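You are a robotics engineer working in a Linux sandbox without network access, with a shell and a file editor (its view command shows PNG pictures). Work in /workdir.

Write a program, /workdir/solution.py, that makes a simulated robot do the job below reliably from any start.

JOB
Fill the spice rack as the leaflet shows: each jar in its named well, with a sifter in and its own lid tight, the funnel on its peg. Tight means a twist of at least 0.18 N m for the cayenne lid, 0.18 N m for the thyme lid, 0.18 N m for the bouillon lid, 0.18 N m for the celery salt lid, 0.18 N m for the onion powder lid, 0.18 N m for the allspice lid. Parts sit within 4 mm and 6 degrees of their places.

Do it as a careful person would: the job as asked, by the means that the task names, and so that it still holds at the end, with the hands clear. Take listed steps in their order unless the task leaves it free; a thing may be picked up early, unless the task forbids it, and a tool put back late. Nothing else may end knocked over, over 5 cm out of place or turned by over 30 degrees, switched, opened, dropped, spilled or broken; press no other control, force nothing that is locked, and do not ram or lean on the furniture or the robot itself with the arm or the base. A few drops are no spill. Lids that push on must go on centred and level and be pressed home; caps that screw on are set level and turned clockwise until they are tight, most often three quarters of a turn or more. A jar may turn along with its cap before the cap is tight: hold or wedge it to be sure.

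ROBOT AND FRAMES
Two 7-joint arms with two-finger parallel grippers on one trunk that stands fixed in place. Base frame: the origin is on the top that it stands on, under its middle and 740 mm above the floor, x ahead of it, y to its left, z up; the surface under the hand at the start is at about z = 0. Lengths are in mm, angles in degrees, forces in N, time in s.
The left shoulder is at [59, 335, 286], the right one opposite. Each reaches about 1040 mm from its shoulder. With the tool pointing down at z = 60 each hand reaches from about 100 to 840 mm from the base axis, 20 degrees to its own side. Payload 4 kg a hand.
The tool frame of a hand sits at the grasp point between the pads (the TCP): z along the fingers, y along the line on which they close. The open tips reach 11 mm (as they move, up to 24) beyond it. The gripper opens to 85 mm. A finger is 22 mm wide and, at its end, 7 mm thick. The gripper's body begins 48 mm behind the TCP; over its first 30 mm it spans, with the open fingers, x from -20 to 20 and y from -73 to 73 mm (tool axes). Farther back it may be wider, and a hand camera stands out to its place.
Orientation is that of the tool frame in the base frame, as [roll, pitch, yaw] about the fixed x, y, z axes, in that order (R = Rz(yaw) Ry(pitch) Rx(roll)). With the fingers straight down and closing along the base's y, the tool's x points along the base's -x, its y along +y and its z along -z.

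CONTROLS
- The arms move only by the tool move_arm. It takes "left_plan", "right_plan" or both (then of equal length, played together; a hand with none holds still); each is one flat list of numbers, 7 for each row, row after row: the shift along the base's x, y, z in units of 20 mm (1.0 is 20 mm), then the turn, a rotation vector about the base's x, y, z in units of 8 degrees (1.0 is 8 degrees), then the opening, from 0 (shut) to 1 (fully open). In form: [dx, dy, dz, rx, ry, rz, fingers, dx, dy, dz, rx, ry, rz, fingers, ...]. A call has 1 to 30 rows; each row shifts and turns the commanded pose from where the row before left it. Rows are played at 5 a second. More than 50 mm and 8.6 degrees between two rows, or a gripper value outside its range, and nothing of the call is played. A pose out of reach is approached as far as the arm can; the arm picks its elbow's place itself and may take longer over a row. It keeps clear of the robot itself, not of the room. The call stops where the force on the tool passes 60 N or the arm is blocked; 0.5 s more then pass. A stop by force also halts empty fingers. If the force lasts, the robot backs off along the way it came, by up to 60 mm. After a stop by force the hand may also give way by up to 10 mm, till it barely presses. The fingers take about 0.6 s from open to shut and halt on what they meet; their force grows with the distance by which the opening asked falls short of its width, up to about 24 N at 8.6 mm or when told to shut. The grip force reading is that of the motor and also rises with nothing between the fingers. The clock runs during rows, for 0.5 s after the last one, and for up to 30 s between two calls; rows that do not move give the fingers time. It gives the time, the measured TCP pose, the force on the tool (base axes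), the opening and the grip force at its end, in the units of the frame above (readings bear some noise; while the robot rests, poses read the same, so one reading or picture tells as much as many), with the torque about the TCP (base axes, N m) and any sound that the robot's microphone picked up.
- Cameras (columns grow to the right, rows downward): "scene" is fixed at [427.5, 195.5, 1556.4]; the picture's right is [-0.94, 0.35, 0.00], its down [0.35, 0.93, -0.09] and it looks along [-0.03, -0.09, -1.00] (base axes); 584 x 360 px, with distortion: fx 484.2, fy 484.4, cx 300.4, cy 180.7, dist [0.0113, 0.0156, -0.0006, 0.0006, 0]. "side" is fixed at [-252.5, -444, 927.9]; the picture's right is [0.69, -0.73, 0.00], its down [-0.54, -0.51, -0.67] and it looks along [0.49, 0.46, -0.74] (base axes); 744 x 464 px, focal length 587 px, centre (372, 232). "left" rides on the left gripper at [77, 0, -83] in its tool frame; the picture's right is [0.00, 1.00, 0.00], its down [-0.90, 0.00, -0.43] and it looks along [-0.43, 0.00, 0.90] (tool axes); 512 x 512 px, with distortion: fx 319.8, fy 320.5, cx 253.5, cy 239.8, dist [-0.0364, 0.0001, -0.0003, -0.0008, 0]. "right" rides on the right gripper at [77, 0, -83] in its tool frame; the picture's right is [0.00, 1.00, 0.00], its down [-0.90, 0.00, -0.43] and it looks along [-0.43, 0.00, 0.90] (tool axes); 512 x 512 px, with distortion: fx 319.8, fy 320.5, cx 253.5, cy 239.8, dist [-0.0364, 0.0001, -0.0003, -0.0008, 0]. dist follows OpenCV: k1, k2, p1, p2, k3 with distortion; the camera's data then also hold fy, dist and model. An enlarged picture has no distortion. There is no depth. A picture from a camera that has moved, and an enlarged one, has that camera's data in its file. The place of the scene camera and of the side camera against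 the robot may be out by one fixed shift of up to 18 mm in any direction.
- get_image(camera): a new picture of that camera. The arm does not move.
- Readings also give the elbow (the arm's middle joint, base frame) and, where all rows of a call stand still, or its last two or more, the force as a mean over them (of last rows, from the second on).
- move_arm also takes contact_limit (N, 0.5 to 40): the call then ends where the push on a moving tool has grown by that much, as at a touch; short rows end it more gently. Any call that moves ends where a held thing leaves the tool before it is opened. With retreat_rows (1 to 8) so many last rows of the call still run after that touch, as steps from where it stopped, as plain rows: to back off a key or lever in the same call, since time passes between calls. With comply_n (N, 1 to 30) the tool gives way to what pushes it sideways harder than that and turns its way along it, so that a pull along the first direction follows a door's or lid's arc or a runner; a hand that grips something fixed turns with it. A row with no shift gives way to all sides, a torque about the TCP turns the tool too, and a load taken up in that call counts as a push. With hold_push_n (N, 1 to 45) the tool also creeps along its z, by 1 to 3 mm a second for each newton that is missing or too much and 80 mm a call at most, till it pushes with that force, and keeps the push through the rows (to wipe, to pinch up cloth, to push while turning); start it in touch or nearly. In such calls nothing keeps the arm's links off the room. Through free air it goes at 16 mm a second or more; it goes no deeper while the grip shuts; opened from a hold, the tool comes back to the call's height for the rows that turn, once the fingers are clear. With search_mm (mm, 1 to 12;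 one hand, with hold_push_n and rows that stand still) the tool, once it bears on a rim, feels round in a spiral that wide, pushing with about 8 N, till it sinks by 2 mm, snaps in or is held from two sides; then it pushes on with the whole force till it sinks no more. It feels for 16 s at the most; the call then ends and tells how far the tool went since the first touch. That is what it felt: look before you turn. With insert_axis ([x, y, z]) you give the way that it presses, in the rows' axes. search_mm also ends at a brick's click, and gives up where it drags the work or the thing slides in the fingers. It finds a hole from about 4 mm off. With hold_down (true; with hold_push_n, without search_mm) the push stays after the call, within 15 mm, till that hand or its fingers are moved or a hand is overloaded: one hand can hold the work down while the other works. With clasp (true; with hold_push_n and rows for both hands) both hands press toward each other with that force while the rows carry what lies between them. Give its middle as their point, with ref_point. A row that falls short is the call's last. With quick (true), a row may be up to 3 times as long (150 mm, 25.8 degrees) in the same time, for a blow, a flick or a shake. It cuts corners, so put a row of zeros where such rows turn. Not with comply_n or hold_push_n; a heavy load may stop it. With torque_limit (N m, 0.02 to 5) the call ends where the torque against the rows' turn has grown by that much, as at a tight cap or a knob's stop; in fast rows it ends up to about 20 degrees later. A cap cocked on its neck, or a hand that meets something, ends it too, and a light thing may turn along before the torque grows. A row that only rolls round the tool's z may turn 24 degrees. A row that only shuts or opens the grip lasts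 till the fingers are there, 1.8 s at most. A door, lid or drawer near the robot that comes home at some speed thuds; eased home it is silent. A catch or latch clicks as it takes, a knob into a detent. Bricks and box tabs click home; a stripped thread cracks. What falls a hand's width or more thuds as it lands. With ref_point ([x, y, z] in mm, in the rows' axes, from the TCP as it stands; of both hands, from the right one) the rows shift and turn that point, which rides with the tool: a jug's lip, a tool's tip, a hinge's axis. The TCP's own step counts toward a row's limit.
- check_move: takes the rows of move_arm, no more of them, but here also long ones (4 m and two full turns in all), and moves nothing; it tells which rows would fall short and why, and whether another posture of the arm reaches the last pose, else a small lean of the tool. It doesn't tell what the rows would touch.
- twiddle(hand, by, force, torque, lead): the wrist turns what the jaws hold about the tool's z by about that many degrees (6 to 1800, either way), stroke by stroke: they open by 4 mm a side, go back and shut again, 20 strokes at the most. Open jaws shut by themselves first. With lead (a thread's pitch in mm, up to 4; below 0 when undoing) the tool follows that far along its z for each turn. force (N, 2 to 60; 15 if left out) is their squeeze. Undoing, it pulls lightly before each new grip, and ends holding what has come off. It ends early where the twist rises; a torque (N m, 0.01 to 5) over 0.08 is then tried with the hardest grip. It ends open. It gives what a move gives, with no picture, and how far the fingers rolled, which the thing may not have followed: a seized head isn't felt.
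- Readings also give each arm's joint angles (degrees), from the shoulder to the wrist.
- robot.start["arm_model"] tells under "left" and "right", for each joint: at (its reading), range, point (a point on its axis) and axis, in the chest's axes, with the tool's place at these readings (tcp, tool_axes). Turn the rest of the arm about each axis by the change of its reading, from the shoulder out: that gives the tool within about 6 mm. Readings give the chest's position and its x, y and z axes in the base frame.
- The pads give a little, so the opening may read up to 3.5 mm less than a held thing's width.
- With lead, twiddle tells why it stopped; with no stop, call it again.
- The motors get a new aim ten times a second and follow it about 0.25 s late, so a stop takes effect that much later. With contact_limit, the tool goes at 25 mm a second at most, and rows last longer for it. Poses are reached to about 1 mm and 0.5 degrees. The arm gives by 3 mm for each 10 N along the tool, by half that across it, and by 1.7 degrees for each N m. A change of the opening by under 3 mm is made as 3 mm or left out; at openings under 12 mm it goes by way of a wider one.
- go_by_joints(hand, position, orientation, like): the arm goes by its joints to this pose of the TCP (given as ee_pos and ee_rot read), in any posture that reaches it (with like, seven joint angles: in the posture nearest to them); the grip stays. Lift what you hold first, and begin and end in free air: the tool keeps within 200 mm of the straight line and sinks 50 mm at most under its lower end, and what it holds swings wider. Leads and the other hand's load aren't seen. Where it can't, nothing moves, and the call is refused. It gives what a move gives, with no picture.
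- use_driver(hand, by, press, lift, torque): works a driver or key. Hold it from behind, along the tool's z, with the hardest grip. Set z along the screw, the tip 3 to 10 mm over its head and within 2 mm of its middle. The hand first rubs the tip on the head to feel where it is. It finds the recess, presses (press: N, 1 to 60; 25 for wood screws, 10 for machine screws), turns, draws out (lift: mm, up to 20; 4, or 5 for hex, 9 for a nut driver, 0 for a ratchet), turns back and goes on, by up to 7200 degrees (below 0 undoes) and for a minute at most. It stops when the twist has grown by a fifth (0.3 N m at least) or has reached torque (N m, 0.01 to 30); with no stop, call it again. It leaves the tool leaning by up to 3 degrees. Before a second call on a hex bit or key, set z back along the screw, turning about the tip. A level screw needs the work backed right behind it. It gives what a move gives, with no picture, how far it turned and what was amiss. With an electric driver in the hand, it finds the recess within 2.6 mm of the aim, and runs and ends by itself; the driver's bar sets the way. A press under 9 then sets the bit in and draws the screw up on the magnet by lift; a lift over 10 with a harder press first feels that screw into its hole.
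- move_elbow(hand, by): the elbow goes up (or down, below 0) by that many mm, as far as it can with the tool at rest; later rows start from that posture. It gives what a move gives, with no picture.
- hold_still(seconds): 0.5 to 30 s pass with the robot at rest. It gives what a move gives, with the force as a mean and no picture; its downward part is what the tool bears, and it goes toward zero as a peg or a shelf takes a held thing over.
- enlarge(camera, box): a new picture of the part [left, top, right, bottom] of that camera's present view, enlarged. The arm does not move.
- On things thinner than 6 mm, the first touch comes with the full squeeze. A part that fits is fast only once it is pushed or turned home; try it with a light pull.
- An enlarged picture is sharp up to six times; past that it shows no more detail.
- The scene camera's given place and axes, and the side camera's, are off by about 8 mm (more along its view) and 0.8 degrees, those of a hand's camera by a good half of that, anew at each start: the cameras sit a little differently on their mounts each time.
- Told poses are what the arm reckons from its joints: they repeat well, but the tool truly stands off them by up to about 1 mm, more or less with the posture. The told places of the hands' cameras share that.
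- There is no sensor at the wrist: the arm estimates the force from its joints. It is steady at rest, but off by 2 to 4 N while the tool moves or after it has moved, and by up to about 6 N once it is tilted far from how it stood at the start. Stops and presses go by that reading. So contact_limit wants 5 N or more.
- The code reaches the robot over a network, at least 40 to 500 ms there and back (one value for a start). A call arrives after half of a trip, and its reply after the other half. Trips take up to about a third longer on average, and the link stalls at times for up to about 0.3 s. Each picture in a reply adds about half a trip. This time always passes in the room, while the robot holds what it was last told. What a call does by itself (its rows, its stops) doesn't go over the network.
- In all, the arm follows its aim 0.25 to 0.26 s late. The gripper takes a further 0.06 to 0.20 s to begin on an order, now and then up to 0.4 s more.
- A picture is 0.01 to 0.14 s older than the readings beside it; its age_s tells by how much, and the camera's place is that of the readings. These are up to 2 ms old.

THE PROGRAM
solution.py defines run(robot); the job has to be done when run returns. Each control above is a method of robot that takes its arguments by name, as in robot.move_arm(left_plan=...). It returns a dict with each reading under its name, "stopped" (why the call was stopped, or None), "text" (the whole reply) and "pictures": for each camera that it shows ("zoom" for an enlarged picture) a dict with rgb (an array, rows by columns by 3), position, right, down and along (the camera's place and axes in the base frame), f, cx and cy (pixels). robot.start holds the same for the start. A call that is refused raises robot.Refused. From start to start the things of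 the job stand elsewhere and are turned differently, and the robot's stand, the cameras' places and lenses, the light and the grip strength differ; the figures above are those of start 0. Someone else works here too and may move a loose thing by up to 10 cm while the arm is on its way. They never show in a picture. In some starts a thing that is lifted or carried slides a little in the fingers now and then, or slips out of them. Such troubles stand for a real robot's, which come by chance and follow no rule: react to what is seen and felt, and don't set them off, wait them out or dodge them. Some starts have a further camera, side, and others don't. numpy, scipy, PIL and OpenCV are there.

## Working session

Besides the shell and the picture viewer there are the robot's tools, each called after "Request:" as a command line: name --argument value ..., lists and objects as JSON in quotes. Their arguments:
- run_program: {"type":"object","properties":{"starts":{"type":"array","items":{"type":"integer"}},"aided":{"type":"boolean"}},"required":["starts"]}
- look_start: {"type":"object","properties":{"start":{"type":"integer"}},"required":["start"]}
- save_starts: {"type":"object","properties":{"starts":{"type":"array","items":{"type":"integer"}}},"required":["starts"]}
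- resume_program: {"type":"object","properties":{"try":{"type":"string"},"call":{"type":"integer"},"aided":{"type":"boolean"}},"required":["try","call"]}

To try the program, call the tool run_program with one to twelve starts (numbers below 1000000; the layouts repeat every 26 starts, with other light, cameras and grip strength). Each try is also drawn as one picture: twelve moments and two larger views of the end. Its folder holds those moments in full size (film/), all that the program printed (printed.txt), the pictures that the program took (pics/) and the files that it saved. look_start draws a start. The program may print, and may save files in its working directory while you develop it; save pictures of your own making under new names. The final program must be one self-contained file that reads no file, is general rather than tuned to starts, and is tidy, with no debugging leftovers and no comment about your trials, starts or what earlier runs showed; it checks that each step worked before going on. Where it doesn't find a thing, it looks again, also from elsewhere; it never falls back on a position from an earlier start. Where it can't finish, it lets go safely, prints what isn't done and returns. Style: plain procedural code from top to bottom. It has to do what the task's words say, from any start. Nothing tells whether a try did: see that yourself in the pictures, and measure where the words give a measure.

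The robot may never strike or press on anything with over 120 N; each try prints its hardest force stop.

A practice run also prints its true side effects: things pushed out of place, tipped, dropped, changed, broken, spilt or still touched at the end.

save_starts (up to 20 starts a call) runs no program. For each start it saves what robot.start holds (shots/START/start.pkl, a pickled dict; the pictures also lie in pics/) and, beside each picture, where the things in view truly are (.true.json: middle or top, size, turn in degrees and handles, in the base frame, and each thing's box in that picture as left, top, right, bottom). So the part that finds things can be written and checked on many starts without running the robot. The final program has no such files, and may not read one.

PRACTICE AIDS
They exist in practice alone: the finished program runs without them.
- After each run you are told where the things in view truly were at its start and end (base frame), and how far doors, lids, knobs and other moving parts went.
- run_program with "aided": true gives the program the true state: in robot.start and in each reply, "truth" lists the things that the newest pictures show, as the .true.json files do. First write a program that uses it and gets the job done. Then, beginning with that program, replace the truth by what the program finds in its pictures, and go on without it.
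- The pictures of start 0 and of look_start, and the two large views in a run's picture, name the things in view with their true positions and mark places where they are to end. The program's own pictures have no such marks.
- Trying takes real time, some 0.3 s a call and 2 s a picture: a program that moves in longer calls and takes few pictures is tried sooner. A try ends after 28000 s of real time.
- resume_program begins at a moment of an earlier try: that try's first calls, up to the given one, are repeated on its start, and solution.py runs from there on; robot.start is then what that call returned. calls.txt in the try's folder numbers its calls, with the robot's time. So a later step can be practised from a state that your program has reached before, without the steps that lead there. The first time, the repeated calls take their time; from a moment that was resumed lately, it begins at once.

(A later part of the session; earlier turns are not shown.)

Request:
run_program --starts '[20,4,28,9,13,15,18,22]' --aided true

```text
start 20: the program ran to its end; ended at 1651 s after 733 calls; force stops 1, the hardest at 60 N; side effects: none; picture: runs/025_start20/film.png
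truly, at the start (base frame, mm): spice rack middle [333.0, 37.0, 31.0], turned -130.0 degrees; cayenne jar middle [517.0, 435.0, 41.0], turned 91.0 degrees; jar sifter middle [673.0, 372.0, 8.0], turned -135.0 degrees; thyme jar middle [512.0, 294.0, 41.0], turned 36.0 degrees; jar sifter middle [140.0, 171.0, 8.0], turned 173.0 degrees; bouillon jar middle [719.0, 124.0, 41.0], turned -144.0 degrees; jar sifter middle [403.0, 316.0, 8.0], turned -19.0 degrees; celery salt jar middle [651.0, 183.0, 41.0], turned -34.0 degrees; jar sifter middle [164.0, 98.0, 8.0], turned -58.0 degrees; onion powder jar middle [271.0, 295.0, 41.0], turned -85.0 degrees; jar sifter middle [150.0, -269.0, 8.0], turned 19.0 degrees; allspice jar middle [318.0, 219.0, 41.0], turned -161.0 degrees; jar sifter middle [109.0, 23.0, 8.0], turned -176.0 degrees; spice funnel middle [-122.0, -28.0, 25.0], turned 104.0 degrees; cayenne lid middle [-11.0, -133.0, 11.0], turned 96.0 degrees; thyme lid middle [232.0, -161.0, 11.0], turned 96.0 degrees
truly, at the end (base frame, mm): spice rack middle [333.0, 37.0, 31.0], turned -130.0 degrees; cayenne jar middle [436.0, 84.0, 85.0], turned 50.0 degrees; jar sifter middle [385.0, 84.0, 70.0], turned 57.0 degrees; thyme jar middle [392.0, 30.0, 85.0], turned -40.0 degrees; jar sifter middle [437.0, 84.0, 125.0], turned 35.0 degrees; bouillon jar middle [347.0, -24.0, 85.0], turned -128.0 degrees; jar sifter middle [346.0, -23.0, 125.0], turned -58.0 degrees; celery salt jar middle [377.0, 134.0, 53.0], turned -40.0 degrees; jar sifter middle [391.0, 30.0, 125.0], turned -37.0 degrees; onion powder jar middle [332.0, 80.0, 53.0], turned -39.0 degrees; jar sifter middle [331.0, 80.0, 93.0], turned 15.0 degrees; allspice jar middle [287.0, 26.0, 53.0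], turned -129.0 degrees; spice funnel middle [242.0, -27.0, 37.0], turned 27.0 degrees; cayenne lid middle [436.0, 84.0, 126.0], turned -136.0 degrees; thyme lid middle [392.0, 30.0, 126.0], turned 80.0 degrees; bouillon lid middle [347.0, -24.0, 126.0], turned 170.0 degrees
  257.2 STOP move_arm [array([436.5,  86.8, 152.8, -39.8,  -0.4])] stopped in row 3 (left hand): the force on the tool passed its limit at 60 N (the r
  556.0 STOP move_arm [array([387.9,  32.2, 207.8, -40.1,  -0.3])] stopped in row 12 (left hand): the held thing left the tool; the commanded pose is 
  556.0 slipped sifter [387.9  32.2 207.8 -40.1  -0.3] 0.0
  556.0 lose sifter None [387.8  32.2]
  642.8 slipped sifter [220.3 164.4  94.6  22.    0.2] 0.0
  642.8 lose sifter None [220.4 164.6]
  781.6 FAILED sifter celery salt
  877.6 STOP go_by_joints [array([ 20. , 108.9, 142.4,  90.1,   0.3])] refused: it found no way there; nothing moved
  893.1 slipped lid [329.3  80.3 203.4  10.2   0.1] 0.0
  893.1 lose lid onion powder [329.6  80.5]
  906.7 grasp failed moved lid [ -0.4  -0.1 111.    0.3   0.3] 62.4
  936.1 lose lid onion powder [ 79.1 119.7]
  960.3 grasp failed moved lid [55.3 -0.1 95.4 -0.  -0.3] 62.4
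 1296.8 slipped lid [ 196.9 -109.3  196.3  -59.2   -0.2] 0.0
 1296.8 lose lid cayenne [ 197.1 -109.8]
 1301.9 grasp failed moved lid [  -0.1    0.5  109.1 -359.8   -0.1] 62.4
 1334.2 lose lid cayenne [147.  120.5]
 1522.8 slipped funnel [  44.7 -152.9  171.7   90.     0. ] 0.0
 1522.8 lose funnel None [  45.  -153.4]
Not done: celery salt sifter, celery salt lid
t 1651.1

start 4: the program ran to its end; ended at 2778 s after 1339 calls; force stops 0; side effects: none; picture: runs/025_start4/film.png
truly, at the start (base frame, mm): spice rack middle [273.0, 15.0, 31.0], turned -90.0 degrees; cayenne jar middle [402.0, 156.0, 41.0], turned 108.0 degrees; jar sifter middle [282.0, 258.0, 8.0], turned 119.0 degrees; thyme jar middle [457.0, 262.0, 41.0], turned -4.0 degrees; jar sifter middle [529.0, 403.0, 8.0], turned -141.0 degrees; bouillon jar middle [163.0, 430.0, 41.0], turned -106.0 degrees; jar sifter middle [6.0, 133.0, 8.0], turned -103.0 degrees; celery salt jar middle [204.0, 209.0, 41.0], turned -47.0 degrees; jar sifter middle [73.0, 67.0, 8.0], turned 144.0 degrees; onion powder jar middle [315.0, 338.0, 41.0], turned 114.0 degrees; jar sifter middle [300.0, -183.0, 8.0], turned -96.0 degrees; allspice jar middle [194.0, 321.0, 41.0], turned 146.0 degrees; jar sifter middle [28.0, -206.0, 8.0], turned 18.0 degrees; spice funnel middle [89.0, 171.0, 25.0], turned -86.0 degrees; cayenne lid middle [119.0, -212.0, 11.0], turned 139.0 degrees; thyme lid middle [392.0, -195.0, 11.0], turned 170.0 degrees
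truly, at the end (base frame, mm): spice rack middle [273.0, 16.0, 31.0], turned -90.0 degrees; cayenne jar middle [322.0, 117.0, 85.0], turned 90.0 degrees; thyme jar middle [322.0, 48.0, 85.0], turned 1.0 degrees; jar sifter middle [245.0, -24.0, 94.0], turned -155.0 degrees; bouillon jar middle [322.0, -22.0, 85.0], turned 2.0 degrees; jar sifter middle [322.0, 48.0, 125.0], turned -176.0 degrees; celery salt jar middle [244.0, 117.0, 53.0], turned -88.0 degrees; jar sifter middle [244.0, 47.0, 93.0], turned 116.0 degrees; onion powder jar middle [244.0, 47.0, 53.0], turned 91.0 degrees; jar sifter middle [322.0, 118.0, 126.0], turned -16.0 degrees; allspice jar middle [245.0, -23.0, 53.0], turned 90.0 degrees; jar sifter middle [244.0, 117.0, 93.0], turned -70.0 degrees; spice funnel middle [96.0, -104.0, 25.0], turned -44.0 degrees; cayenne lid middle [306.0, -234.0, 23.0], turned 119.0 degrees; thyme lid middle [322.0, 48.0, 126.0], turned -179.0 degrees; bouillon lid middle [322.0, -22.0, 126.0], turned 139.0 degrees
  421.0 slipped sifter [ 243.9 -150.1  136.8   14.6    0. ] 0.0
  421.0 lose sifter None [ 243.8 -150.2]
  554.7 STOP go_by_joints [array([  -4.2, -198.4,  137.9,  165.2,  -14.7])] refused: it found no way there; nothing moved
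  685.2 slipped lid [245.7 -67.7 174.8  26.7   0.1] 0.0
  685.2 lose lid allspice [246.  -67.6]
  832.2 FAILED lid allspice
 1191.0 slipped lid [ 154.3 -111.3  181.   -66.4   -0.1] 0.0
 1191.0 lose lid cayenne [ 154.5 -111.7]
 1235.4 grasp failed moved lid [46.3 28.9 96.7 -0.1 -0.1] 62.3
 1260.0 lose lid cayenne [ 315.7 -226.8]
 1277.5 grasp failed moved lid [47.7 27.7 95.1  0.3 -0.1] 62.3
 1298.0 lose lid cayenne [ 314.6 -227.5]
 1315.0 grasp failed moved lid [47.2 27.2 95.   0.4  0.1] 62.3
 1336.1 lose lid cayenne [ 315.4 -227.1]
 1353.2 grasp failed moved lid [48.2 27.7 94.6  0.3 -0.1] 62.3
 1374.3 lose lid cayenne [ 315.2 -227.4]
 1390.9 grasp failed moved lid [45.6 30.5 95.4  0.6  0.1] 62.3
 1412.3 lose lid cayenne [ 315.  -227.1]
 1429.4 grasp failed moved lid [47.7 27.8 94.2  0.5 -0.1] 62.3
 1450.5 lose lid cayenne [ 314.8 -227.2]
 1465.1 FAILED lid cayenne
 1488.9 slipped funnel [163.8  98.5 239.9  37.6  -0.3] 0.0
 1488.9 lose funnel None [164.1  98.9]
 1842.2 lose funnel None [204.5 226.6]
 2320.7 grasp failed not there funnel [  0.4   1.  109.3  -0.2  -0.1] 40.0
 2322.4 lose funnel None [  96.2 -112.4]
 2429.4 grasp failed not there funnel [ -0.3  -0.4 110.1  -0.3  -0. ] 40.0
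 2431.2 lose funnel None [  96.2 -112.8]
 2547.6 grasp failed not there funnel [  0.2  -0.7 109.6   0.1   0.1] 40.0
 2550.0 lose funnel None [ 186.7 -231.6]
 2675.3 grasp failed not there funnel [  0.3   0.6 108.1  -0.4  -0.1] 40.0
 2677.1 lose funnel None [  96.8 -112.8]
 2759.8 FAILED funnel None
Not done: allspice lid, cayenne lid, funnel
t 2778.3

start 28: the program ran to its end; ended at 1821 s after 715 calls; force stops 0; side effects: none; picture: runs/025_start28/film.png
truly, at the start (base frame, mm): spice rack middle [385.0, 98.0, 31.0], turned -73.0 degrees; cayenne jar middle [510.0, 312.0, 41.0], turned 65.0 degrees; jar sifter middle [271.0, 403.0, 8.0], turned 170.0 degrees; thyme jar middle [311.0, 336.0, 41.0], turned -107.0 degrees; jar sifter middle [83.0, 184.0, 8.0], turned 29.0 degrees; bouillon jar middle [387.0, 454.0, 41.0], turned 68.0 degrees; jar sifter middle [216.0, 232.0, 8.0], turned 157.0 degrees; celery salt jar middle [176.0, 359.0, 41.0], turned 111.0 degrees; jar sifter middle [166.0, 80.0, 8.0], turned 162.0 degrees; onion powder jar middle [400.0, 353.0, 41.0], turned 17.0 degrees; jar sifter middle [181.0, -90.0, 8.0], turned -159.0 degrees; allspice jar middle [246.0, 466.0, 41.0], turned -13.0 degrees; jar sifter middle [325.0, -97.0, 8.0], turned 79.0 degrees; spice funnel middle [194.0, -253.0, 25.0], turned 114.0 degrees; cayenne lid middle [445.0, -262.0, 11.0], turned 21.0 degrees; thyme lid middle [358.0, -413.0, 11.0], turned -83.0 degrees
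truly, at the end (base frame, mm): spice rack middle [384.0, 98.0, 31.0], turned -73.0 degrees; cayenne jar middle [402.0, 210.0, 85.0], turned 18.0 degrees; jar sifter middle [327.0, 188.0, 93.0], turned 53.0 degrees; thyme jar middle [422.0, 143.0, 85.0], turned -73.0 degrees; jar sifter middle [348.0, 121.0, 93.0], turned -41.0 degrees; bouillon jar middle [442.0, 76.0, 85.0], turned 18.0 degrees; jar sifter middle [367.0, 54.0, 93.0], turned 101.0 degrees; celery salt jar middle [327.0, 188.0, 53.0], turned 107.0 degrees; jar sifter middle [422.0, 143.0, 125.0], turned -120.0 degrees; onion powder jar middle [347.0, 121.0, 53.0], turned 18.0 degrees; jar sifter middle [442.0, 76.0, 125.0], turned -69.0 degrees; allspice jar middle [367.0, 54.0, 53.0], turned -72.0 degrees; jar sifter middle [402.0, 210.0, 125.0], turned 172.0 degrees; spice funnel middle [388.0, -14.0, 37.0], turned 97.0 degrees; cayenne lid middle [402.0, 210.0, 126.0], turned 20.0 degrees; thyme lid middle [422.0, 143.0, 126.0], turned -112.0 degrees
  694.4 slipped sifter [199.4 174.1 104.4  15.6  -0. ] 0.0
  694.4 lose sifter None [199.1 173.9]
  776.2 slipped sifter [277.  115.3 157.9  20.   -0. ] 0.0
  776.2 lose sifter None [277.7 115.4]
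  840.5 lose sifter None [ 260. -136.]
  966.8 slipped lid [252.2  74.2 130.1  70.9   0.3] 0.0
  966.8 lose lid onion powder [252.3  74.2]
 1068.2 slipped lid [351.2 -29.4 162.4  51.1   0. ] 0.0
 1068.2 lose lid celery salt [351.1 -29.7]
 1087.5 grasp failed not there lid [ -0.3  -0.3 110.8   0.2  -0.2] 62.3
 1089.4 lose lid celery salt [364.1 -63.4]
 1342.9 slipped lid [ 493.1 -152.4  154.6   30.3    0.2] 0.0
 1342.9 lose lid thyme [ 493.4 -152.1]
 1359.0 grasp failed moved lid [ -0.3  -0.6 109.3  -0.1  -0.2] 61.9
 1393.5 lose lid thyme [ 375.1 -137.4]
 1419.7 grasp failed moved lid [-47.3  27.7  94.9   0.    0.1] 61.9
 1561.6 slipped lid [ 387.3 -155.8  125.1   34.9   -0.1] 0.0
 1561.6 lose lid cayenne [ 386.8 -156. ]
 1568.0 grasp failed moved lid [ -0.7   0.4 110.1  -0.3  -0.2] 62.3
 1607.0 lose lid cayenne [ 374.5 -167.5]
 1634.5 grasp failed moved lid [-47.6  27.6  95.4   0.   -0.2] 61.9
 1677.0 STOP go_by_joints [array([ 328. , -122.3,   71. ,  -20.5,   54.4])] refused: it found no way there; nothing moved
 1678.7 STOP go_by_joints [array([ 329. , -126.1,   73.3,  -17. ,   50.4])] refused: it found no way there; nothing moved
 1680.5 STOP go_by_joints [array([ 329.3, -126.3,   73.4,  -17. ,   50.4])] refused: it found no way there; nothing moved
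The rack is filled.
t 1821.1

start 9: the program ran to its end; ended at 1442 s after 643 calls; force stops 0; side effects: none; picture: runs/025_start9/film.png
truly, at the start (base frame, mm): spice rack middle [342.0, 156.0, 31.0], turned -92.0 degrees; cayenne jar middle [395.0, 451.0, 41.0], turned 100.0 degrees; jar sifter middle [101.0, 189.0, 8.0], turned 2.0 degrees; thyme jar middle [521.0, 481.0, 41.0], turned -17.0 degrees; jar sifter middle [193.0, 257.0, 8.0], turned 3.0 degrees; bouillon jar middle [464.0, 345.0, 41.0], turned -172.0 degrees; jar sifter middle [213.0, 538.0, 8.0], turned -97.0 degrees; celery salt jar middle [299.0, 538.0, 41.0], turned 131.0 degrees; jar sifter middle [200.0, 152.0, 8.0], turned -64.0 degrees; onion powder jar middle [140.0, 409.0, 41.0], turned -164.0 degrees; jar sifter middle [435.0, -196.0, 8.0], turned 44.0 degrees; allspice jar middle [260.0, 437.0, 41.0], turned -14.0 degrees; jar sifter middle [223.0, -112.0, 8.0], turned -35.0 degrees; spice funnel middle [356.0, 377.0, 25.0], turned 14.0 degrees; cayenne lid middle [595.0, -73.0, 11.0], turned -45.0 degrees; thyme lid middle [310.0, -40.0, 11.0], turned -42.0 degrees
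truly, at the end (base frame, mm): spice rack middle [342.0, 156.0, 31.0], turned -92.0 degrees; cayenne jar middle [394.0, 256.0, 85.0], turned 89.0 degrees; jar sifter middle [101.0, 189.0, 8.0], turned 2.0 degrees; thyme jar middle [391.0, 186.0, 85.0], turned -92.0 degrees; jar sifter middle [316.0, 259.0, 93.0], turned -77.0 degrees; bouillon jar middle [390.0, 116.0, 85.0], turned 180.0 degrees; jar sifter middle [394.0, 256.0, 125.0], turned 36.0 degrees; celery salt jar middle [316.0, 259.0, 53.0], turned 88.0 degrees; jar sifter middle [312.0, 119.0, 93.0], turned -126.0 degrees; onion powder jar middle [330.0, 440.0, 22.0], turned 29.0 degrees; jar sifter middle [390.0, 116.0, 125.0], turned 104.0 degrees; allspice jar middle [312.0, 119.0, 53.0], turned -91.0 degrees; jar sifter middle [392.0, 186.0, 125.0], turned 95.0 degrees; spice funnel middle [309.0, 48.0, 37.0], turned -47.0 degrees; cayenne lid middle [394.0, 256.0, 126.0], turned -10.0 degrees; thyme lid middle [391.0, 186.0, 126.0], turned -63.0 degrees
  317.4 slipped jar [282.8 365.  117.1  22.5   0.3] 0.0
  317.4 lose jar onion powder [283.1 365.3]
  340.1 grasp failed not there jar [  0.4  -0.3 109.3   0.1  -0.3] 62.4
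  341.8 lose jar onion powder [ 153.6 -136.2]
  453.0 FAILED jar onion powder
  504.3 slipped sifter [310.9 -29.3 114.9 -45.5   0.2] 0.0
  504.3 lose sifter None [311.  -29.5]
  554.1 slipped sifter [316.5 468.7 104.1  39.3  -0.2] 0.0
  554.1 lose sifter None [316.5 468.5]
  576.8 grasp failed None sifter [ 0.2  1.  -0.3 -0.2 -0.1] 54.0
  578.2 lose sifter None [253.7 -83.5]
  624.6 STOP move_arm [array([264.8, 434.9, 107.2,  62.4,   0.2])] stopped in row 4 (left hand): the held thing left the tool; the commanded pose is n
  624.6 slipped sifter [264.8 434.9 107.2  62.4   0.2] 0.0
  624.6 lose sifter None [265.2 435.3]
  670.7 lose sifter None [ 364.3 -137.6]
  737.6 slipped sifter [224.8  23.8 133.6  24.5  -0.2] 0.0
  737.6 lose sifter None [224.1  23.4]
  784.5 slipped sifter [218.6 147.3 117.9  27.8   0.4] 0.0
  784.5 lose sifter None [219.  147.3]
  965.9 slipped lid [ 422.  -140.3  132.9   29.5   -0.1] 0.0
  965.9 lose lid bouillon [ 422.9 -139.7]
  970.4 grasp failed moved lid [  0.9  -0.2 109.3   0.1  -0.5] 62.4
 1003.0 lose lid bouillon [ 362.1 -135. ]
 1025.8 grasp failed moved lid [-47.3  27.2  96.6  -0.1   0.1] 62.4
 1147.5 slipped lid [294.7  -6.2 161.2  47.1  -0.3] 0.0
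 1147.5 lose lid thyme [294.8  -6.2]
 1160.3 grasp failed moved lid [  0.7  -0.2 109.4   0.3  -0.2] 62.4
 1191.5 lose lid thyme [331.5 -75. ]
 1214.3 grasp failed moved lid [-48.7  25.1  95.8  -0.2  -0.3] 62.4
Not done: onion powder jar, onion powder sifter, onion powder lid
t 1442.4

start 13: the program ran to its end; ended at 1743 s after 730 calls; force stops 0; side effects: none; picture: runs/025_start13/film.png
truly, at the start (base frame, mm): spice rack middle [394.0, -343.0, 31.0], turned 95.0 degrees; cayenne jar middle [330.0, -110.0, 41.0], turned -140.0 degrees; jar sifter middle [146.0, 66.0, 8.0], turned 72.0 degrees; thyme jar middle [584.0, -9.0, 41.0], turned 17.0 degrees; jar sifter middle [197.0, -239.0, 8.0], turned 161.0 degrees; bouillon jar middle [373.0, -22.0, 41.0], turned 136.0 degrees; jar sifter middle [485.0, -102.0, 8.0], turned -162.0 degrees; celery salt jar middle [462.0, 92.0, 41.0], turned 10.0 degrees; jar sifter middle [440.0, -704.0, 8.0], turned 28.0 degrees; onion powder jar middle [147.0, -159.0, 41.0], turned 172.0 degrees; jar sifter middle [171.0, -333.0, 8.0], turned -62.0 degrees; allspice jar middle [137.0, -87.0, 41.0], turned 18.0 degrees; jar sifter middle [303.0, -756.0, 8.0], turned -51.0 degrees; spice funnel middle [362.0, -590.0, 25.0], turned -142.0 degrees; cayenne lid middle [518.0, -702.0, 11.0], turned 71.0 degrees; thyme lid middle [353.0, -673.0, 11.0], turned -21.0 degrees
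truly, at the end (base frame, mm): spice rack middle [394.0, -343.0, 31.0], turned 95.0 degrees; cayenne jar middle [353.0, -449.0, 85.0], turned 5.0 degrees; thyme jar middle [348.0, -379.0, 85.0], turned 5.0 degrees; jar sifter middle [353.0, -449.0, 125.0], turned 137.0 degrees; bouillon jar middle [342.0, -309.0, 85.0], turned 95.0 degrees; jar sifter middle [473.0, -242.0, 15.0], turned 104.0 degrees; celery salt jar middle [431.0, -443.0, 53.0], turned 5.0 degrees; jar sifter middle [342.0, -309.0, 125.0], turned 77.0 degrees; onion powder jar middle [425.0, -373.0, 53.0], turned 96.0 degrees; jar sifter middle [420.0, -303.0, 93.0], turned 168.0 degrees; allspice jar middle [420.0, -303.0, 53.0], turned -84.0 degrees; jar sifter middle [425.0, -373.0, 93.0], turned 50.0 degrees; spice funnel middle [415.0, -232.0, 37.0], turned 105.0 degrees; cayenne lid middle [353.0, -449.0, 126.0], turned 73.0 degrees; thyme lid middle [348.0, -379.0, 126.0], turned 168.0 degrees; bouillon lid middle [342.0, -309.0, 126.0], turned -79.0 degrees
  164.8 slipped jar [ 341.3 -309.2  190.1    4.8    0. ] 0.0
  164.8 lose jar bouillon [ 341.5 -309.4]
  296.8 slipped jar [ 370.5 -189.5  239.2   30.9    0.2] 0.0
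  296.8 lose jar cayenne [ 370.7 -189.4]
  301.8 grasp failed moved jar [ -0.1   0.2 110.1   0.3  -0.1] 62.3
  536.8 slipped sifter [ 233.7 -389.7  167.6  -18.6    0.3] 0.0
  536.8 lose sifter None [ 233.5 -389.6]
  619.8 slipped sifter [ 210.9 -388.7  188.1   -3.1    0.3] 0.0
  619.8 lose sifter None [ 210.8 -388.6]
  910.7 slipped sifter [ 417.7 -312.7  174.4   17.     0.2] 0.0
  910.7 lose sifter None [ 417.9 -312.9]
  924.5 FAILED sifter celery salt
 1085.9 slipped lid [ 238.9 -404.7  155.     4.7    0. ] 0.0
 1085.9 lose lid bouillon [ 238.8 -404.6]
 1232.6 slipped lid [ 348.4 -378.7  235.9   54.2    0. ] 0.0
 1232.6 lose lid thyme [ 348.1 -379. ]
 1239.9 grasp failed moved lid [   0.1   -0.3  110.2 -360.1   -0.1] 62.3
 1267.0 lose lid thyme [ 247.1 -655.5]
 1471.3 slipped funnel [ 413.8 -233.2  172.3    4.8    0.3] 0.0
 1471.3 lose funnel None [ 414.5 -233.1]
 1681.8 grasp failed moved funnel [ -0.3  -0.2 110.3   0.3   0.6] 40.5
Not done: celery salt sifter, celery salt lid
t 1742.9

start 15: the program ran to its end; ended at 1805 s after 1007 calls; force stops 0; side effects: none; picture: runs/025_start15/film.png
truly, at the start (base frame, mm): spice rack middle [418.0, 64.0, 31.0], turned -93.0 degrees; cayenne jar middle [417.0, 259.0, 41.0], turned 30.0 degrees; jar sifter middle [242.0, 143.0, 8.0], turned -50.0 degrees; thyme jar middle [436.0, 422.0, 41.0], turned 70.0 degrees; jar sifter middle [153.0, 69.0, 8.0], turned 18.0 degrees; bouillon jar middle [302.0, 349.0, 41.0], turned -63.0 degrees; jar sifter middle [219.0, 64.0, 8.0], turned -71.0 degrees; celery salt jar middle [159.0, 259.0, 41.0], turned -169.0 degrees; jar sifter middle [237.0, -181.0, 8.0], turned -53.0 degrees; onion powder jar middle [235.0, 500.0, 41.0], turned -137.0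 degrees; jar sifter middle [446.0, -128.0, 8.0], turned -2.0 degrees; allspice jar middle [227.0, 226.0, 41.0], turned -12.0 degrees; jar sifter middle [401.0, -327.0, 8.0], turned 81.0 degrees; spice funnel middle [93.0, -164.0, 25.0], turned -127.0 degrees; cayenne lid middle [360.0, -145.0, 11.0], turned 55.0 degrees; thyme lid middle [252.0, -304.0, 11.0], turned -35.0 degrees
truly, at the end (base frame, mm): spice rack middle [418.0, 64.0, 31.0], turned -93.0 degrees; cayenne jar middle [474.0, 163.0, 85.0], turned 88.0 degrees; jar sifter middle [474.0, 164.0, 125.0], turned -8.0 degrees; thyme jar middle [469.0, 93.0, 85.0], turned 87.0 degrees; jar sifter middle [388.0, 28.0, 93.0], turned 94.0 degrees; bouillon jar middle [394.0, 150.0, 52.0], turned 106.0 degrees; jar sifter middle [241.0, -67.0, 8.0], turned -74.0 degrees; celery salt jar middle [147.0, 181.0, 22.0], turned 63.0 degrees; jar sifter middle [298.0, -16.0, 8.0], turned -138.0 degrees; onion powder jar middle [203.0, 567.0, 22.0], turned 165.0 degrees; jar sifter middle [468.0, -138.0, 7.0], turned 5.0 degrees; allspice jar middle [387.0, 28.0, 53.0], turned -3.0 degrees; jar sifter middle [469.0, 93.0, 125.0], turned 78.0 degrees; spice funnel middle [384.0, -43.0, 37.0], turned 169.0 degrees; cayenne lid middle [474.0, 163.0, 126.0], turned 63.0 degrees; thyme lid middle [469.0, 93.0, 126.0], turned -18.0 degrees
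  176.7 slipped jar [427.5  51.7 183.6  -3.8  -0.2] 0.0
  176.7 lose jar bouillon [427.9  51.8]
  190.1 FAILED jar bouillon
  280.9 slipped jar [263.2  24.3 132.3  -7.8  -0.2] 0.0
  280.9 lose jar allspice [263.8  24.3]
  375.4 slipped jar [273.3 480.7 239.4  37.6   0.1] 0.0
  375.4 lose jar onion powder [273.9 480.8]
  387.7 FAILED jar onion powder
  518.1 grasp failed moved jar [ -0.2  -0.6 110.1   0.    0.4] 62.4
 1289.0 STOP move_arm [array([206.8, 238.7, 221.9,  57.3,   0.2])] stopped in row 4 (right hand): the held thing left the tool; the commanded pose is 
 1289.0 slipped jar [206.8 238.7 221.9  57.3   0.2] 0.0
 1289.0 lose jar celery salt [206.7 239. ]
 1300.3 FAILED jar celery salt
 1396.5 slipped sifter [386.8  28.1 175.8  -3.7   0.2] 0.0
 1396.5 lose sifter None [386.6  27.9]
 1451.0 slipped lid [355.5 -18.2 154.   15.9  -0.2] 0.0
 1451.0 lose lid allspice [355.6 -18.2]
 1502.3 lose lid allspice [207.8  53.3]
Not done: bouillon jar, onion powder jar, celery salt jar, bouillon sifter, onion powder sifter, celery salt sifter, onion powder lid, celery salt lid, bouillon lid
t 1804.5

start 18: the program ran to its end; ended at 1168 s after 457 calls; force stops 0; side effects: none; picture: runs/025_start18/film.png
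truly, at the start (base frame, mm): spice rack middle [394.0, 166.0, 31.0], turned -82.0 degrees; cayenne jar middle [252.0, 393.0, 41.0], turned 1.0 degrees; jar sifter middle [237.0, 198.0, 8.0], turned -138.0 degrees; thyme jar middle [424.0, 495.0, 41.0], turned -110.0 degrees; jar sifter middle [183.0, 379.0, 8.0], turned 51.0 degrees; bouillon jar middle [383.0, 616.0, 41.0], turned 179.0 degrees; jar sifter middle [294.0, 522.0, 8.0], turned 165.0 degrees; celery salt jar middle [383.0, 389.0, 41.0], turned 151.0 degrees; jar sifter middle [197.0, -26.0, 8.0], turned -143.0 degrees; onion powder jar middle [135.0, 499.0, 41.0], turned 44.0 degrees; jar sifter middle [608.0, -71.0, 8.0], turned -89.0 degrees; allspice jar middle [503.0, 472.0, 41.0], turned 65.0 degrees; jar sifter middle [262.0, -287.0, 8.0], turned -65.0 degrees; spice funnel middle [199.0, -110.0, 25.0], turned 91.0 degrees; cayenne lid middle [377.0, -46.0, 11.0], turned 3.0 degrees; thyme lid middle [342.0, -170.0, 11.0], turned 47.0 degrees
truly, at the end (base frame, mm): spice rack middle [394.0, 166.0, 31.0], turned -82.0 degrees; cayenne jar middle [428.0, 274.0, 85.0], turned 10.0 degrees; jar sifter middle [370.0, 124.0, 93.0], turned 156.0 degrees; thyme jar middle [438.0, 205.0, 85.0], turned -81.0 degrees; jar sifter middle [360.0, 194.0, 93.0], turned -72.0 degrees; bouillon jar middle [448.0, 136.0, 85.0], turned -171.0 degrees; jar sifter middle [448.0, 136.0, 125.0], turned 129.0 degrees; celery salt jar middle [350.0, 263.0, 53.0], turned -172.0 degrees; jar sifter middle [415.0, 99.0, 70.0], turned -60.0 degrees; onion powder jar middle [360.0, 194.0, 53.0], turned 9.0 degrees; allspice jar middle [370.0, 124.0, 53.0], turned 8.0 degrees; jar sifter middle [438.0, 205.0, 125.0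], turned 20.0 degrees; spice funnel middle [380.0, 55.0, 37.0], turned 66.0 degrees; cayenne lid middle [428.0, 274.0, 126.0], turned 10.0 degrees; thyme lid middle [438.0, 205.0, 126.0], turned 78.0 degrees; bouillon lid middle [448.0, 136.0, 126.0], turned -158.0 degrees
  458.6 slipped sifter [429.5 113.2 192.7   0.7  -0.1] 0.0
  458.6 lose sifter None [429.6 113.1]
  703.7 FAILED sifter celery salt
  970.5 slipped lid [189.3 112.1  91.5 -42.8  -0. ] 0.0
  970.5 lose lid thyme [189.9 111.5]
 1127.6 slipped funnel [301.3 -40.1 126.  -78.2  -0.2] 0.0
 1127.6 lose funnel None [301.2 -39.9]
Not done: celery salt sifter, celery salt lid
t 1167.3

start 22: the program ran to its end; ended at 1951 s after 902 calls; force stops 0; side effects: none; picture: runs/025_start22/film.png
truly, at the start (base frame, mm): spice rack middle [359.0, -19.0, 31.0], turned -82.0 degrees; cayenne jar middle [570.0, 318.0, 41.0], turned 118.0 degrees; jar sifter middle [136.0, 129.0, 8.0], turned -80.0 degrees; thyme jar middle [456.0, 346.0, 41.0], turned -179.0 degrees; jar sifter middle [339.0, 280.0, 8.0], turned 146.0 degrees; bouillon jar middle [101.0, 193.0, 41.0], turned 175.0 degrees; jar sifter middle [219.0, 137.0, 8.0], turned 120.0 degrees; celery salt jar middle [219.0, 240.0, 41.0], turned -122.0 degrees; jar sifter middle [214.0, -14.0, 8.0], turned 3.0 degrees; onion powder jar middle [567.0, 240.0, 41.0], turned 125.0 degrees; jar sifter middle [176.0, -214.0, 8.0], turned 85.0 degrees; allspice jar middle [417.0, 195.0, 41.0], turned -135.0 degrees; jar sifter middle [238.0, -207.0, 8.0], turned 88.0 degrees; spice funnel middle [163.0, -134.0, 25.0], turned -122.0 degrees; cayenne lid middle [328.0, -266.0, 11.0], turned 15.0 degrees; thyme lid middle [415.0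, -287.0, 11.0], turned 121.0 degrees
truly, at the end (base frame, mm): spice rack middle [359.0, -19.0, 31.0], turned -83.0 degrees; cayenne jar middle [394.0, 89.0, 85.0], turned -171.0 degrees; jar sifter middle [403.0, 19.0, 125.0], turned -145.0 degrees; thyme jar middle [403.0, 19.0, 85.0], turned -171.0 degrees; jar sifter middle [395.0, 88.0, 125.0], turned 169.0 degrees; bouillon jar middle [413.0, -50.0, 85.0], turned -172.0 degrees; jar sifter middle [264.0, 5.0, 18.0], turned 115.0 degrees; celery salt jar middle [316.0, 78.0, 53.0], turned -172.0 degrees; jar sifter middle [412.0, -50.0, 125.0], turned -48.0 degrees; onion powder jar middle [494.0, 100.0, 22.0], turned 123.0 degrees; jar sifter middle [316.0, 78.0, 93.0], turned 141.0 degrees; allspice jar middle [124.0, 114.0, 41.0], turned -149.0 degrees; jar sifter middle [300.0, -142.0, 20.0], turned 29.0 degrees; spice funnel middle [345.0, -130.0, 37.0], turned -141.0 degrees; cayenne lid middle [394.0, 89.0, 126.0], turned -38.0 degrees; thyme lid middle [403.0, 19.0, 126.0], turned 82.0 degrees
  244.8 slipped jar [390.1 324.1 171.  -49.3   0.1] 0.0
  244.8 lose jar cayenne [390.4 323.7]
  249.5 grasp failed moved jar [  0.3  -0.3 110.9   0.2  -0.6] 62.4
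  270.8 lose jar cayenne [459.3 345.2]
  279.1 grasp failed moved jar [ 2.1  1.4 44.9 -1.   0.4] 62.4
  301.6 lose jar cayenne [459.3 345.6]
  305.4 grasp failed moved jar [  0.9  -0.7 110.2  -0.1  -0.3] 62.4
  326.6 lose jar cayenne [458.8 344.5]
  330.9 grasp failed moved jar [  0.5  -0.3 109.2   0.   -0.1] 62.4
  352.5 lose jar cayenne [458.9 345.1]
  356.9 grasp failed moved jar [  0.1   0.4 109.3   0.1  -0.4] 62.4
  381.5 lose jar cayenne [378.7 227. ]
  388.3 grasp failed moved jar [   0.2   -0.9  108.7 -360.3   -0.3] 62.4
  487.1 slipped jar [401.   48.4 239.3  14.7   0.4] 0.0
  487.1 lose jar onion powder [401.2  48.5]
  509.4 grasp failed not there jar [  4.1  27.4 106.7   0.1  -0.1] 62.4
  511.5 lose jar onion powder [ 248.6 -338.2]
  545.5 FAILED jar onion powder
  652.6 slipped sifter [257.8  14.  137.   51.8   0. ] 0.0
  652.6 lose sifter None [257.7  14. ]
  797.5 STOP move_arm [array([ 167.8, -180.8,  112.5,  -44.3,    0.3])] stopped in row 3 (left hand): the held thing left the tool; the commanded pose
  797.5 slipped sifter [ 167.8 -180.8  112.5  -44.3    0.3] 0.0
  797.5 lose sifter None [ 167.3 -180.4]
  836.5 grasp failed not there lid [  47.9  -28.    95.9 -359.9   -0.1] 62.1
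  839.1 lose lid allspice [ 178.7 -442.7]
  857.2 grasp failed not there lid [54.8 -0.2 95.4  0.  -0.4] 62.1
  859.4 lose lid allspice [ 178.7 -442.9]
  872.1 grasp failed not there lid [48.  28.3 95.5 -0.2 -0.2] 62.1
  874.2 lose lid allspice [ 178.9 -443.1]
  974.0 grasp failed moved lid [ -1.1   0.5 109.8  -0.1  -0.1] 62.1
 1012.5 grasp failed not there lid [   0.2   -0.8  110.  -359.8   -0.1] 62.4
 1014.0 lose lid allspice [122.9 142.2]
 1049.3 lose lid allspice [120.  167.9]
 1098.8 grasp failed not there lid [  -0.1    0.2  109.9 -360.1   -0.4] 62.4
 1100.4 lose lid allspice [125.6 110.3]
 1382.2 FAILED lid allspice
 1756.3 slipped funnel [ 271.8 -139.8  136.8  -79.3   -0. ] 0.0
 1756.3 lose funnel None [ 271.8 -140.1]
Not done: onion powder jar, onion powder sifter, allspice lid, onion powder lid
t 1951.3
```

```bash
cd /workdir; ls runs/025_start20; cat dev/pv.py; cat dev/t7.py; cat dev/t10.py; cat dev/ed.py; cat dev/lib.py
```

```text
calls.txt
film
film.png
log.txt
pics
printed.txt
rec.pkl
solution.py
# pv.py run cols width i j k ... : montage of recorded pictures (i or run:i, optional @x,y,z,half for a crop round a point)
from runs import *
from mont import mont
S=module([1,2,3]); from sol_mod import *
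runs={}; ims=[]; labels=[]
for a in sys.argv[4:]:
    a,_,crop=a.partition('@'); name=sys.argv[1]
    if ':' in a: name,a=a.split(':')
    R=runs.setdefault(name,None) or load_run(S,name); runs[name]=R; r=R['rec'][int(a)]
    im=cv2.imread(r['file'])
    if crop:
        c=[float(x) for x in crop.split(',')]; v=R['view'](int(a)); m=project(v,c[:3]); k=c[3]*v['focal'][0]/np.linalg.norm(v['place']-c[:3]); sc=256/k
        im=cv2.warpAffine(im,np.array([[sc,0,256-sc*m[0]],[0,sc,256-sc*m[1]]]),(512,512),flags=cv2.INTER_CUBIC)
    ims.append(im); labels.append(f"{name[-2:]}:{a} {r['tag']} {r['t']:.0f}")
mont(ims,'/workdir/v/a.png',int(sys.argv[2]),int(sys.argv[3]),labels)
from t4 import *
def V(run,i):
    R=RUNS[run]=RUNS.get(run) or load_run(S,run); return R['view'](i)
def tint(v,c,r):
    P=np.array(c)+grid(*[np.linspace(-r,r,5)]*2,[0]); l=np.log(sample(v['rgb'],project(v,P))+12)
    B=np.array(c)+grid(*[np.linspace(-60,60,30)]*2,[0]); b=np.log(sample(v['rgb'],project(v,B))+12).mean(1)
    return np.array([np.median(l[:,0]-l[:,1]-.17),np.median(l[:,1]-l[:,2]-.33),np.median(l.mean(1))-np.percentile(b,60)])
if __name__=='__main__':
  a,b='023_start11','023_start16'
  for run,ids,c,r in ((a,range(24,30),(176,-125,18),5),(b,range(24,30),(187,-73,18),5),(a,range(43,49),(321,-545,23),8),(a,range(49,55),(323,-546,11),14),(b,range(37,43),(456,-152,23),8),(b,range(43,49),(216,-104,11),14),(a,range(82,86),(154,13,18),6),(b,range(69,73),(320,-193,18),6)):
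    print(run,c,*[tint(V(run,i),c,r) for i in ids])
from t7 import *
import time
S.note=lambda *a: print('     ',*[f'{x:.2f}' if isinstance(x,float) else x for x in a])
def ff(run,ids,kind,spice,drop=None):
    V(run,ids[0]); R=RUNS[run]; r=R['rec'][ids[0]]
    world.update(things=[dict(t) for t in r['things'] if not(drop is not None and t['kind']==kind and t['spice']==spice and np.hypot(*(t['pose'][:2]-drop))<60)],rack=r['rack'],leaflet=R['leaflet'],misses=[])
    n=len(world['things']); t=time.time(); find_fallen([V(run,i) for i in ids],{'kind':kind,'spice':spice})
    print(run,ids,kind,'->',[ (middle_of(kind,t['pose']),t['pose'][4:]) for t in world['things'][n:]],f'{time.time()-t:.1f}s')
if __name__=='__main__':
  a,b,c,d='023_start11','023_start16','023_start10','023_start27'
  ff(a,range(24,27),'sifter',None,(176,-125)); ff(b,range(24,27),'sifter',None,(187,-73))
  ff(a,range(43,46),'lid','cayenne',(321,-545)); ff(b,range(37,40),'lid','thyme',(456,-152)); ff(b,range(43,46),'lid','thyme',(216,-104))
  ff(a,range(76,79),'jar','cayenne',(486,-368)); ff(c,range(55,58),'jar','thyme');ff(c,range(55,60),'jar','thyme')
  ff(a,range(82,85),'funnel',None,(146,-22)); ff(b,range(69,72),'funnel',None,(312,-178)); ff(d,range(50,53),'funnel',None,(234,19))
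  ff('020_start0',range(59,62),'sifter',None); ff('020_start0',range(90,93),'sifter',None); ff('020_start0',range(90,95),'sifter',None)
  ff('022_start0',range(65,68),'lid','allspice'); ff('022_start28',range(63,66),'sifter',None);ff('022_start28',range(63,68),'sifter',None)
def sub(f,a,b,n=1):
    f='/workdir/src/'+{'M':'1_model.py','V':'2_vision.py','O':'3_motion.py','L':'4_look.py','T':'5_task.py'}[f] if len(f)==1 else f
    s=open(f).read(); assert s.count(a)>=1,(f,a); assert n==0 or s.count(a)==1,('many',f,a); open(f,'w').write(s.replace(a,b))
def redef(f,name,text):
    """replace a top-level function"""
    import re
    f='/workdir/src/'+{'M':'1_model.py','V':'2_vision.py','O':'3_motion.py','L':'4_look.py','T':'5_task.py'}[f]
    s=open(f).read(); m=re.search(r'^def '+name+r'\(.*?(?=\n\n\n|\n*\Z)',s,re.S|re.M); assert m,name
    open(f,'w').write(s[:m.start()]+text.strip('\n')+s[m.end():] if text else s[:m.start()]+s[m.end():].lstrip('\n'))
import sys,glob,json,pickle,types
def build(parts=None):
    return ''.join(open(f).read() for f in sorted(glob.glob('/workdir/src/[0-9]_*.py')) if parts is None or int(f.split('/')[-1][0]) in parts)
def module(parts=None):
    open('/tmp/sol_mod.py','w').write(build(parts)); sys.path.insert(0,'/tmp'); sys.dont_write_bytecode=True
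    import sol_mod; return sol_mod
import numpy as np, cv2
CAM_R=np.array([[0,1,0],[-.9035,0,-.4286],[-.4286,0,.9035]]).T
def tool_of(pic):
    A=np.array([pic['right'],pic['down'],pic['along']]).T; R=A@CAM_R.T
    return np.array(pic['position'])-R@[77,0,-83],R
def load(path):
    d=json.load(open(path[:-4]+'.json')); d['rgb']=cv2.imread(path)[:,:,::-1].copy(); return d
def draw(S,view,items,scale=1):
    im=np.clip(view['rgb'],0,255).astype(np.uint8)[:,:,::-1].copy()
    im=cv2.resize(im,None,fx=scale,fy=scale,interpolation=cv2.INTER_CUBIC)
    for score,kind,spice,pose in items:
        pose=S.standing(pose) if len(pose)==3 else pose; c=S.camera_from(view,pose)
        sh={'jar':lambda:S.jar_outline(c),'lid':lambda:S.lid_outline(c,'red'),'sifter':lambda:S.sifter_outline(c),'funnel':S.funnel_outline,'rack':S.rack_outline}[kind]()
        uv=(S.project(view,S.posed(sh[:,0],pose))+.5)*scale-.5
        for p in uv: cv2.circle(im,tuple(int(round(x*8)) for x in p),int(4*scale**.5),(255,255,0),-1,cv2.LINE_AA,3)
        cv2.putText(im,f'{kind[0]}{(spice or "")[:3]}{score:.2f}',tuple(int(x) for x in uv.min(0)),0,.4,(255,0,0),1)
    return im
```

```bash
cd /workdir; grep -v "^ *[0-9.]* pic\|elbow" runs/025_start20/log.txt | awk '$1>235 && $1<790' | cut -c1-190 | head -90
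```

```text
  237.3 held jar [-1.3 -0.1 -0.3] -0.13 0.62
  237.3 seat jar cayenne [ 0.2  0.3 -0.1  0.   0.   0.1] 0.81
  239.9 insert jar [0. 0.] touch 36.14 gap 36.14 [   0.5   -0.4   36.1 -360.     0.5] [-1.   1.4 -0.5]
  241.9 held jar [-0.8  1.5 -0.4] -0.03 0.60
  241.9 seat jar cayenne [ 0.1 -0.1  0.1  0.   0.  -0.1] 0.85
  244.4 insert jar [1.2 0. ] touch 36.25 gap 36.25 [  -0.4   -0.9   36.2 -360.     0.7] [-1.   1.8  0.8]
  246.8 insert jar [0.4 1.1] touch 36.75 gap 36.75 [  -0.8   -0.3   36.7 -360.    -0.2] [-1.6  2.2  1.4]
  249.1 insert jar [-1.   0.7] touch 36.64 gap 36.64 [  -0.6   -0.3   36.6 -360.5   -0. ] [-0.5  2.4  1. ]
  251.3 insert jar [-1.  -0.7] touch 36.42 gap 36.42 [   0.6    1.    36.4 -360.    -0.2] [0.2 2.7 1.2]
  253.6 insert jar [ 0.4 -1.1] touch 36.24 gap 36.24 [  -0.7    0.    36.2 -360.     0.4] [-1.3  2.   0.6]
  255.6 held jar [ 1.3  0.1 -0.6] -0.86 0.67
  255.6 seat jar cayenne [-0.1  0.3  0.   0.   0.  -0. ] 0.80
  257.2 STOP move_arm [array([436.5,  86.8, 152.8, -39.8,  -0.4])] stopped in row 3 (left hand): the force on the tool passed its limit at 60 N (the readings are from after the stop); the co
  258.3 insert jar [2.3 0. ] touch 37.50 gap 37.50 [  -1.1    0.5   37.5 -359.9    0.2] [-0.3  1.8  1.5]
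  260.6 insert jar [1.6 1.6] touch 37.20 gap 37.20 [  -0.3   -0.1   37.2 -359.9    0.1] [0.3 1.6 0.8]
  262.8 insert jar [0.  2.3] touch 37.40 gap 37.40 [  -0.6   -0.6   37.4 -360.4   -0. ] [0.  1.2 1.4]
  264.9 insert jar [-1.6  1.6] touch 37.41 gap 37.41 [   0.4   -0.6   37.4 -359.8    0.4] [-0.5  1.  -1.7]
  267.2 insert jar [-2.3  0. ] touch 36.40 gap 36.40 [  -0.2    0.4   36.4 -360.3   -0.1] [-0.3  1.8 -0.4]
  269.5 insert jar [-1.6 -1.6] touch 37.41 gap 37.41 [   0.1   -0.3   37.4 -359.9    0.5] [-0.7  1.4  1.5]
  271.8 insert jar [-0.  -2.3] touch 37.61 gap 37.61 [   0.2    0.3   37.6 -359.9   -0. ] [-2.5  1.5  1.7]
  273.9 insert jar [ 1.6 -1.6] touch 37.69 gap 37.69 [  -0.5    0.2   37.7 -360.5   -0.2] [-2.   1.4  2.5]
  282.2 take jar cayenne left [488.1 210.4  72.1 -29.8   0. ] [488.1 210.4   0.    0.    0.  -29.8]
  283.6 locate jar cayenne [493.5 209.6   0.    0.    0.  -38. ] [ 5.4 -0.8 -8.2] 1.01
  287.5 locate jar cayenne [493.4 209.5   0.    0.    0.  -37.7] [-0.2 -0.1  0.2] 1.00
  295.6 held jar [-0.1  0.6 -0.9] 0.21 0.98
  295.6 seat jar cayenne [0.1 0.1 0.2 0.  0.  0.1] 0.79
  302.5 insert jar [0. 0.] touch 0.63 gap 0.53 [   0.3   -0.7    0.5 -360.    -0.2] [-2.1  3.4  9.1]
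  305.2 check jar cayenne [ 0.  -1.   0.3  0.   0.  -0.2] 0.93
  305.2 done jar cayenne
  305.2 take jar allspice left [317.4 218.7  72.1 279.    0. ] [317.4 218.7   0.    0.    0.    9. ]
  307.4 locate jar allspice [316.7 219.1   0.    0.    0.   19.3] [-0.7  0.4 10.3] 0.98
  311.2 locate jar allspice [316.8 218.9   0.    0.    0.   18.9] [ 0.1 -0.2 -0.4] 0.96
  319.1 held jar [-0.5  0.4 -0.9] 0.14 1.00
  319.1 seat jar allspice [-0.3  0.4 -0.2  0.   0.  -0. ] 0.81
  325.2 insert jar [0. 0.] touch 1.51 gap 1.51 [   0.5   -0.9    1.5 -360.     0.2] [-1.5  1.9  8.8]
  328.4 check jar allspice [-0.2 -0.8  1.6  0.   0.  -0. ] 0.79
  328.4 done jar allspice
  328.4 take jar onion powder right [269.7 294.3  72.1  90.    0. ] [269.7 294.3   0.    0.    0.    0. ]
  359.0 locate jar onion powder [270.7 293.7   0.    0.    0.    5.1] [ 0.9 -0.6  5.1] 0.88
  363.7 locate jar onion powder [270.8 294.    0.    0.    0.    5.2] [0.1 0.3 0.1] 0.90
  372.1 held jar [ 0.8 -1.  -0.1] 1.82 0.93
  372.1 seat jar onion powder [ 0.9 -0.7  0.1  0.   0.   0. ] 0.76
  377.9 insert jar [0. 0.] touch 5.06 gap 5.04 [  -1.4   -0.1    5.1 -360.5   -0.2] [-2.7 -2.9  6.9]
  380.7 held jar [ 0.4  0.1 -0.7] 0.09 0.95
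  380.7 seat jar onion powder [ 0.2 -0.   0.2  0.   0.  -0. ] 0.79
  386.4 insert jar [0. 0.] touch 6.25 gap 6.01 [  -0.7    0.7    6.  -359.9   -0. ] [-3.4  0.6  8.9]
  388.5 held jar [-0.3  0.5 -0.3] 0.11 1.00
  388.5 seat jar onion powder [0.3 0.1 0.1 0.  0.  0. ] 0.77
  391.1 insert jar [1.2 0. ] touch 26.40 gap 26.40 [  -2.2    0.5   26.4 -359.8    0.2] [ 0.8  0.3 -2.3]
  393.2 insert jar [0.4 1.1] touch 27.89 gap 27.89 [  -0.3    0.2   27.9 -360.4   -0. ] [ 0.4  0.6 -2.2]
  398.4 insert jar [-1.   0.7] touch 11.49 gap 11.38 [  -0.4    0.7   11.4 -359.9   -0.1] [-1.3  1.4  8.4]
  402.4 insert jar [-1.  -0.7] touch 11.62 gap 11.51 [  -0.2    0.5   11.5 -359.9    0.3] [-4.2  2.5  9.3]
  406.5 insert jar [ 0.4 -1.1] touch 11.39 gap 11.27 [  -2.1    1.6   11.3 -360.2   -0.3] [-2.   1.7  7.2]
  408.6 held jar [ 0.9 -1.2 -0.7] 1.94 0.83
  408.6 seat jar onion powder [-0.2 -0.1 -0.1  0.   0.  -0. ] 0.76
  411.0 insert jar [2.3 0. ] touch 30.65 gap 30.65 [   0.6   -0.1   30.7 -359.9   -0.2] [-0.1 -0.4 -0.6]
  413.4 insert jar [1.6 1.6] touch 30.75 gap 30.75 [   1.     0.1   30.8 -360.4   -0.1] [ 0.9  0.2 -1.2]
  415.6 insert jar [0.  2.3] touch 30.54 gap 30.54 [  -0.1   -0.1   30.6 -359.9   -0.2] [ 1.7  0.3 -1.8]
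  417.9 insert jar [-1.6  1.6] touch 30.35 gap 30.35 [   0.6    0.4   30.4 -360.4    0. ] [-0.6 -0.3 -0.5]
  423.1 insert jar [-2.3  0. ] touch 12.97 gap 12.85 [  -0.4    1.1   12.9 -359.9   -0.1] [-1.7  0.6  8.5]
  427.3 insert jar [-1.6 -1.6] touch 13.01 gap 12.88 [  -0.9    2.6   12.9 -360.     0.1] [-1.  -0.6  8.4]
  431.4 insert jar [-0.  -2.3] touch 12.68 gap 12.54 [  -2.8    3.5   12.6 -360.1   -0.2] [-0.1  0.5  6.6]
  435.4 insert jar [ 1.6 -1.6] touch 12.75 gap 12.72 [  -3.9    2.5   12.7 -359.9    0.4] [ 0.  -0.9  8.8]
  445.9 take jar onion powder right [247.1 210.7  72.1  60.3   0. ] [247.1 210.7   0.    0.    0.   60.3]
  447.2 locate jar onion powder [247.1 206.3   0.    0.    0.   59.9] [-0.1 -4.3 -0.4] 0.92
  452.5 locate jar onion powder [247.1 206.4   0.    0.    0.   59.7] [ 0.   0.  -0.1] 0.87
  461.3 held jar [ 0.5 -0.1 -1.2] 0.03 0.95
  461.3 seat jar onion powder [-0.1 -0.2  0.2  0.   0.  -0. ] 0.74
  467.4 insert jar [0. 0.] touch 1.22 gap 0.92 [   0.7    0.     0.9 -360.    -0. ] [1.2 1.  6.9]
  470.0 check jar onion powder [ 0.2 -0.2  1.4  0.   0.  -0.4] 0.91
  470.0 done jar onion powder
  470.0 take jar celery salt left [648.3 182.9  72.1 324.    0. ] [648.3 182.9   0.    0.    0.   54. ]
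  493.2 locate jar celery salt [649.9 183.    0.    0.    0.   56. ] [1.6 0.1 2. ] 0.86
  498.2 locate jar celery salt [649.7 183.2   0.    0.    0.   55.7] [-0.1  0.3 -0.3] 0.89
  506.6 held jar [-0.   0.5 -1. ] 0.17 0.88
  506.6 seat jar celery salt [-0.8  0.7  0.2  0.   0.   0. ] 0.78
  512.6 insert jar [0. 0.] touch 0.78 gap 0.68 [   0.4    0.     0.7 -360.1   -0.1] [-0.5  0.2  7. ]
  515.9 check jar celery salt [ 0.5 -0.7 -0.3  0.   0.  -0.1] 0.97
  515.9 done jar celery salt
  515.9 take sifter bouillon left [401.7 315.5  32.1   0.    0. ] [401.7 315.5   0.    0.    0.    0. ]
  518.5 locate flat [401.9 315.6   0.    0.    0.    4.5] [0.2 0.2] 1.00
  522.5 locate flat [401.8 315.7   0.    0.    0.    3.9] [-0.1  0.1] 1.00
  530.4 held sifter [0.4 0.8 0.2] -0.38 1.00
  530.4 seat sifter bouillon [-0.3 -0.7  0.2  0.   0.   0. ] 0.98
  536.0 insert sifter [0. 0.] touch -0.84 gap -0.94 [  -0.    -1.    -0.9 -360.2    0.6] [-3.7  5.7 25.3]
  538.9 check sifter bouillon [ 0.2 -0.7 -1.1  0.   0.   3.8] 1.00
  538.9 done sifter bouillon
  538.9 take sifter thyme left [671.4 371.3  32.1   0.    0. ] [671.4 371.3   0.    0.    0.    0. ]
  543.3 locate flat [672.5 371.2   0.    0.    0.    0. ] [ 1.1 -0.1] 1.00
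  547.0 locate flat [671.9 371.3   0.    0.    0.   22.5] [-0.6  0.1] 1.00
```

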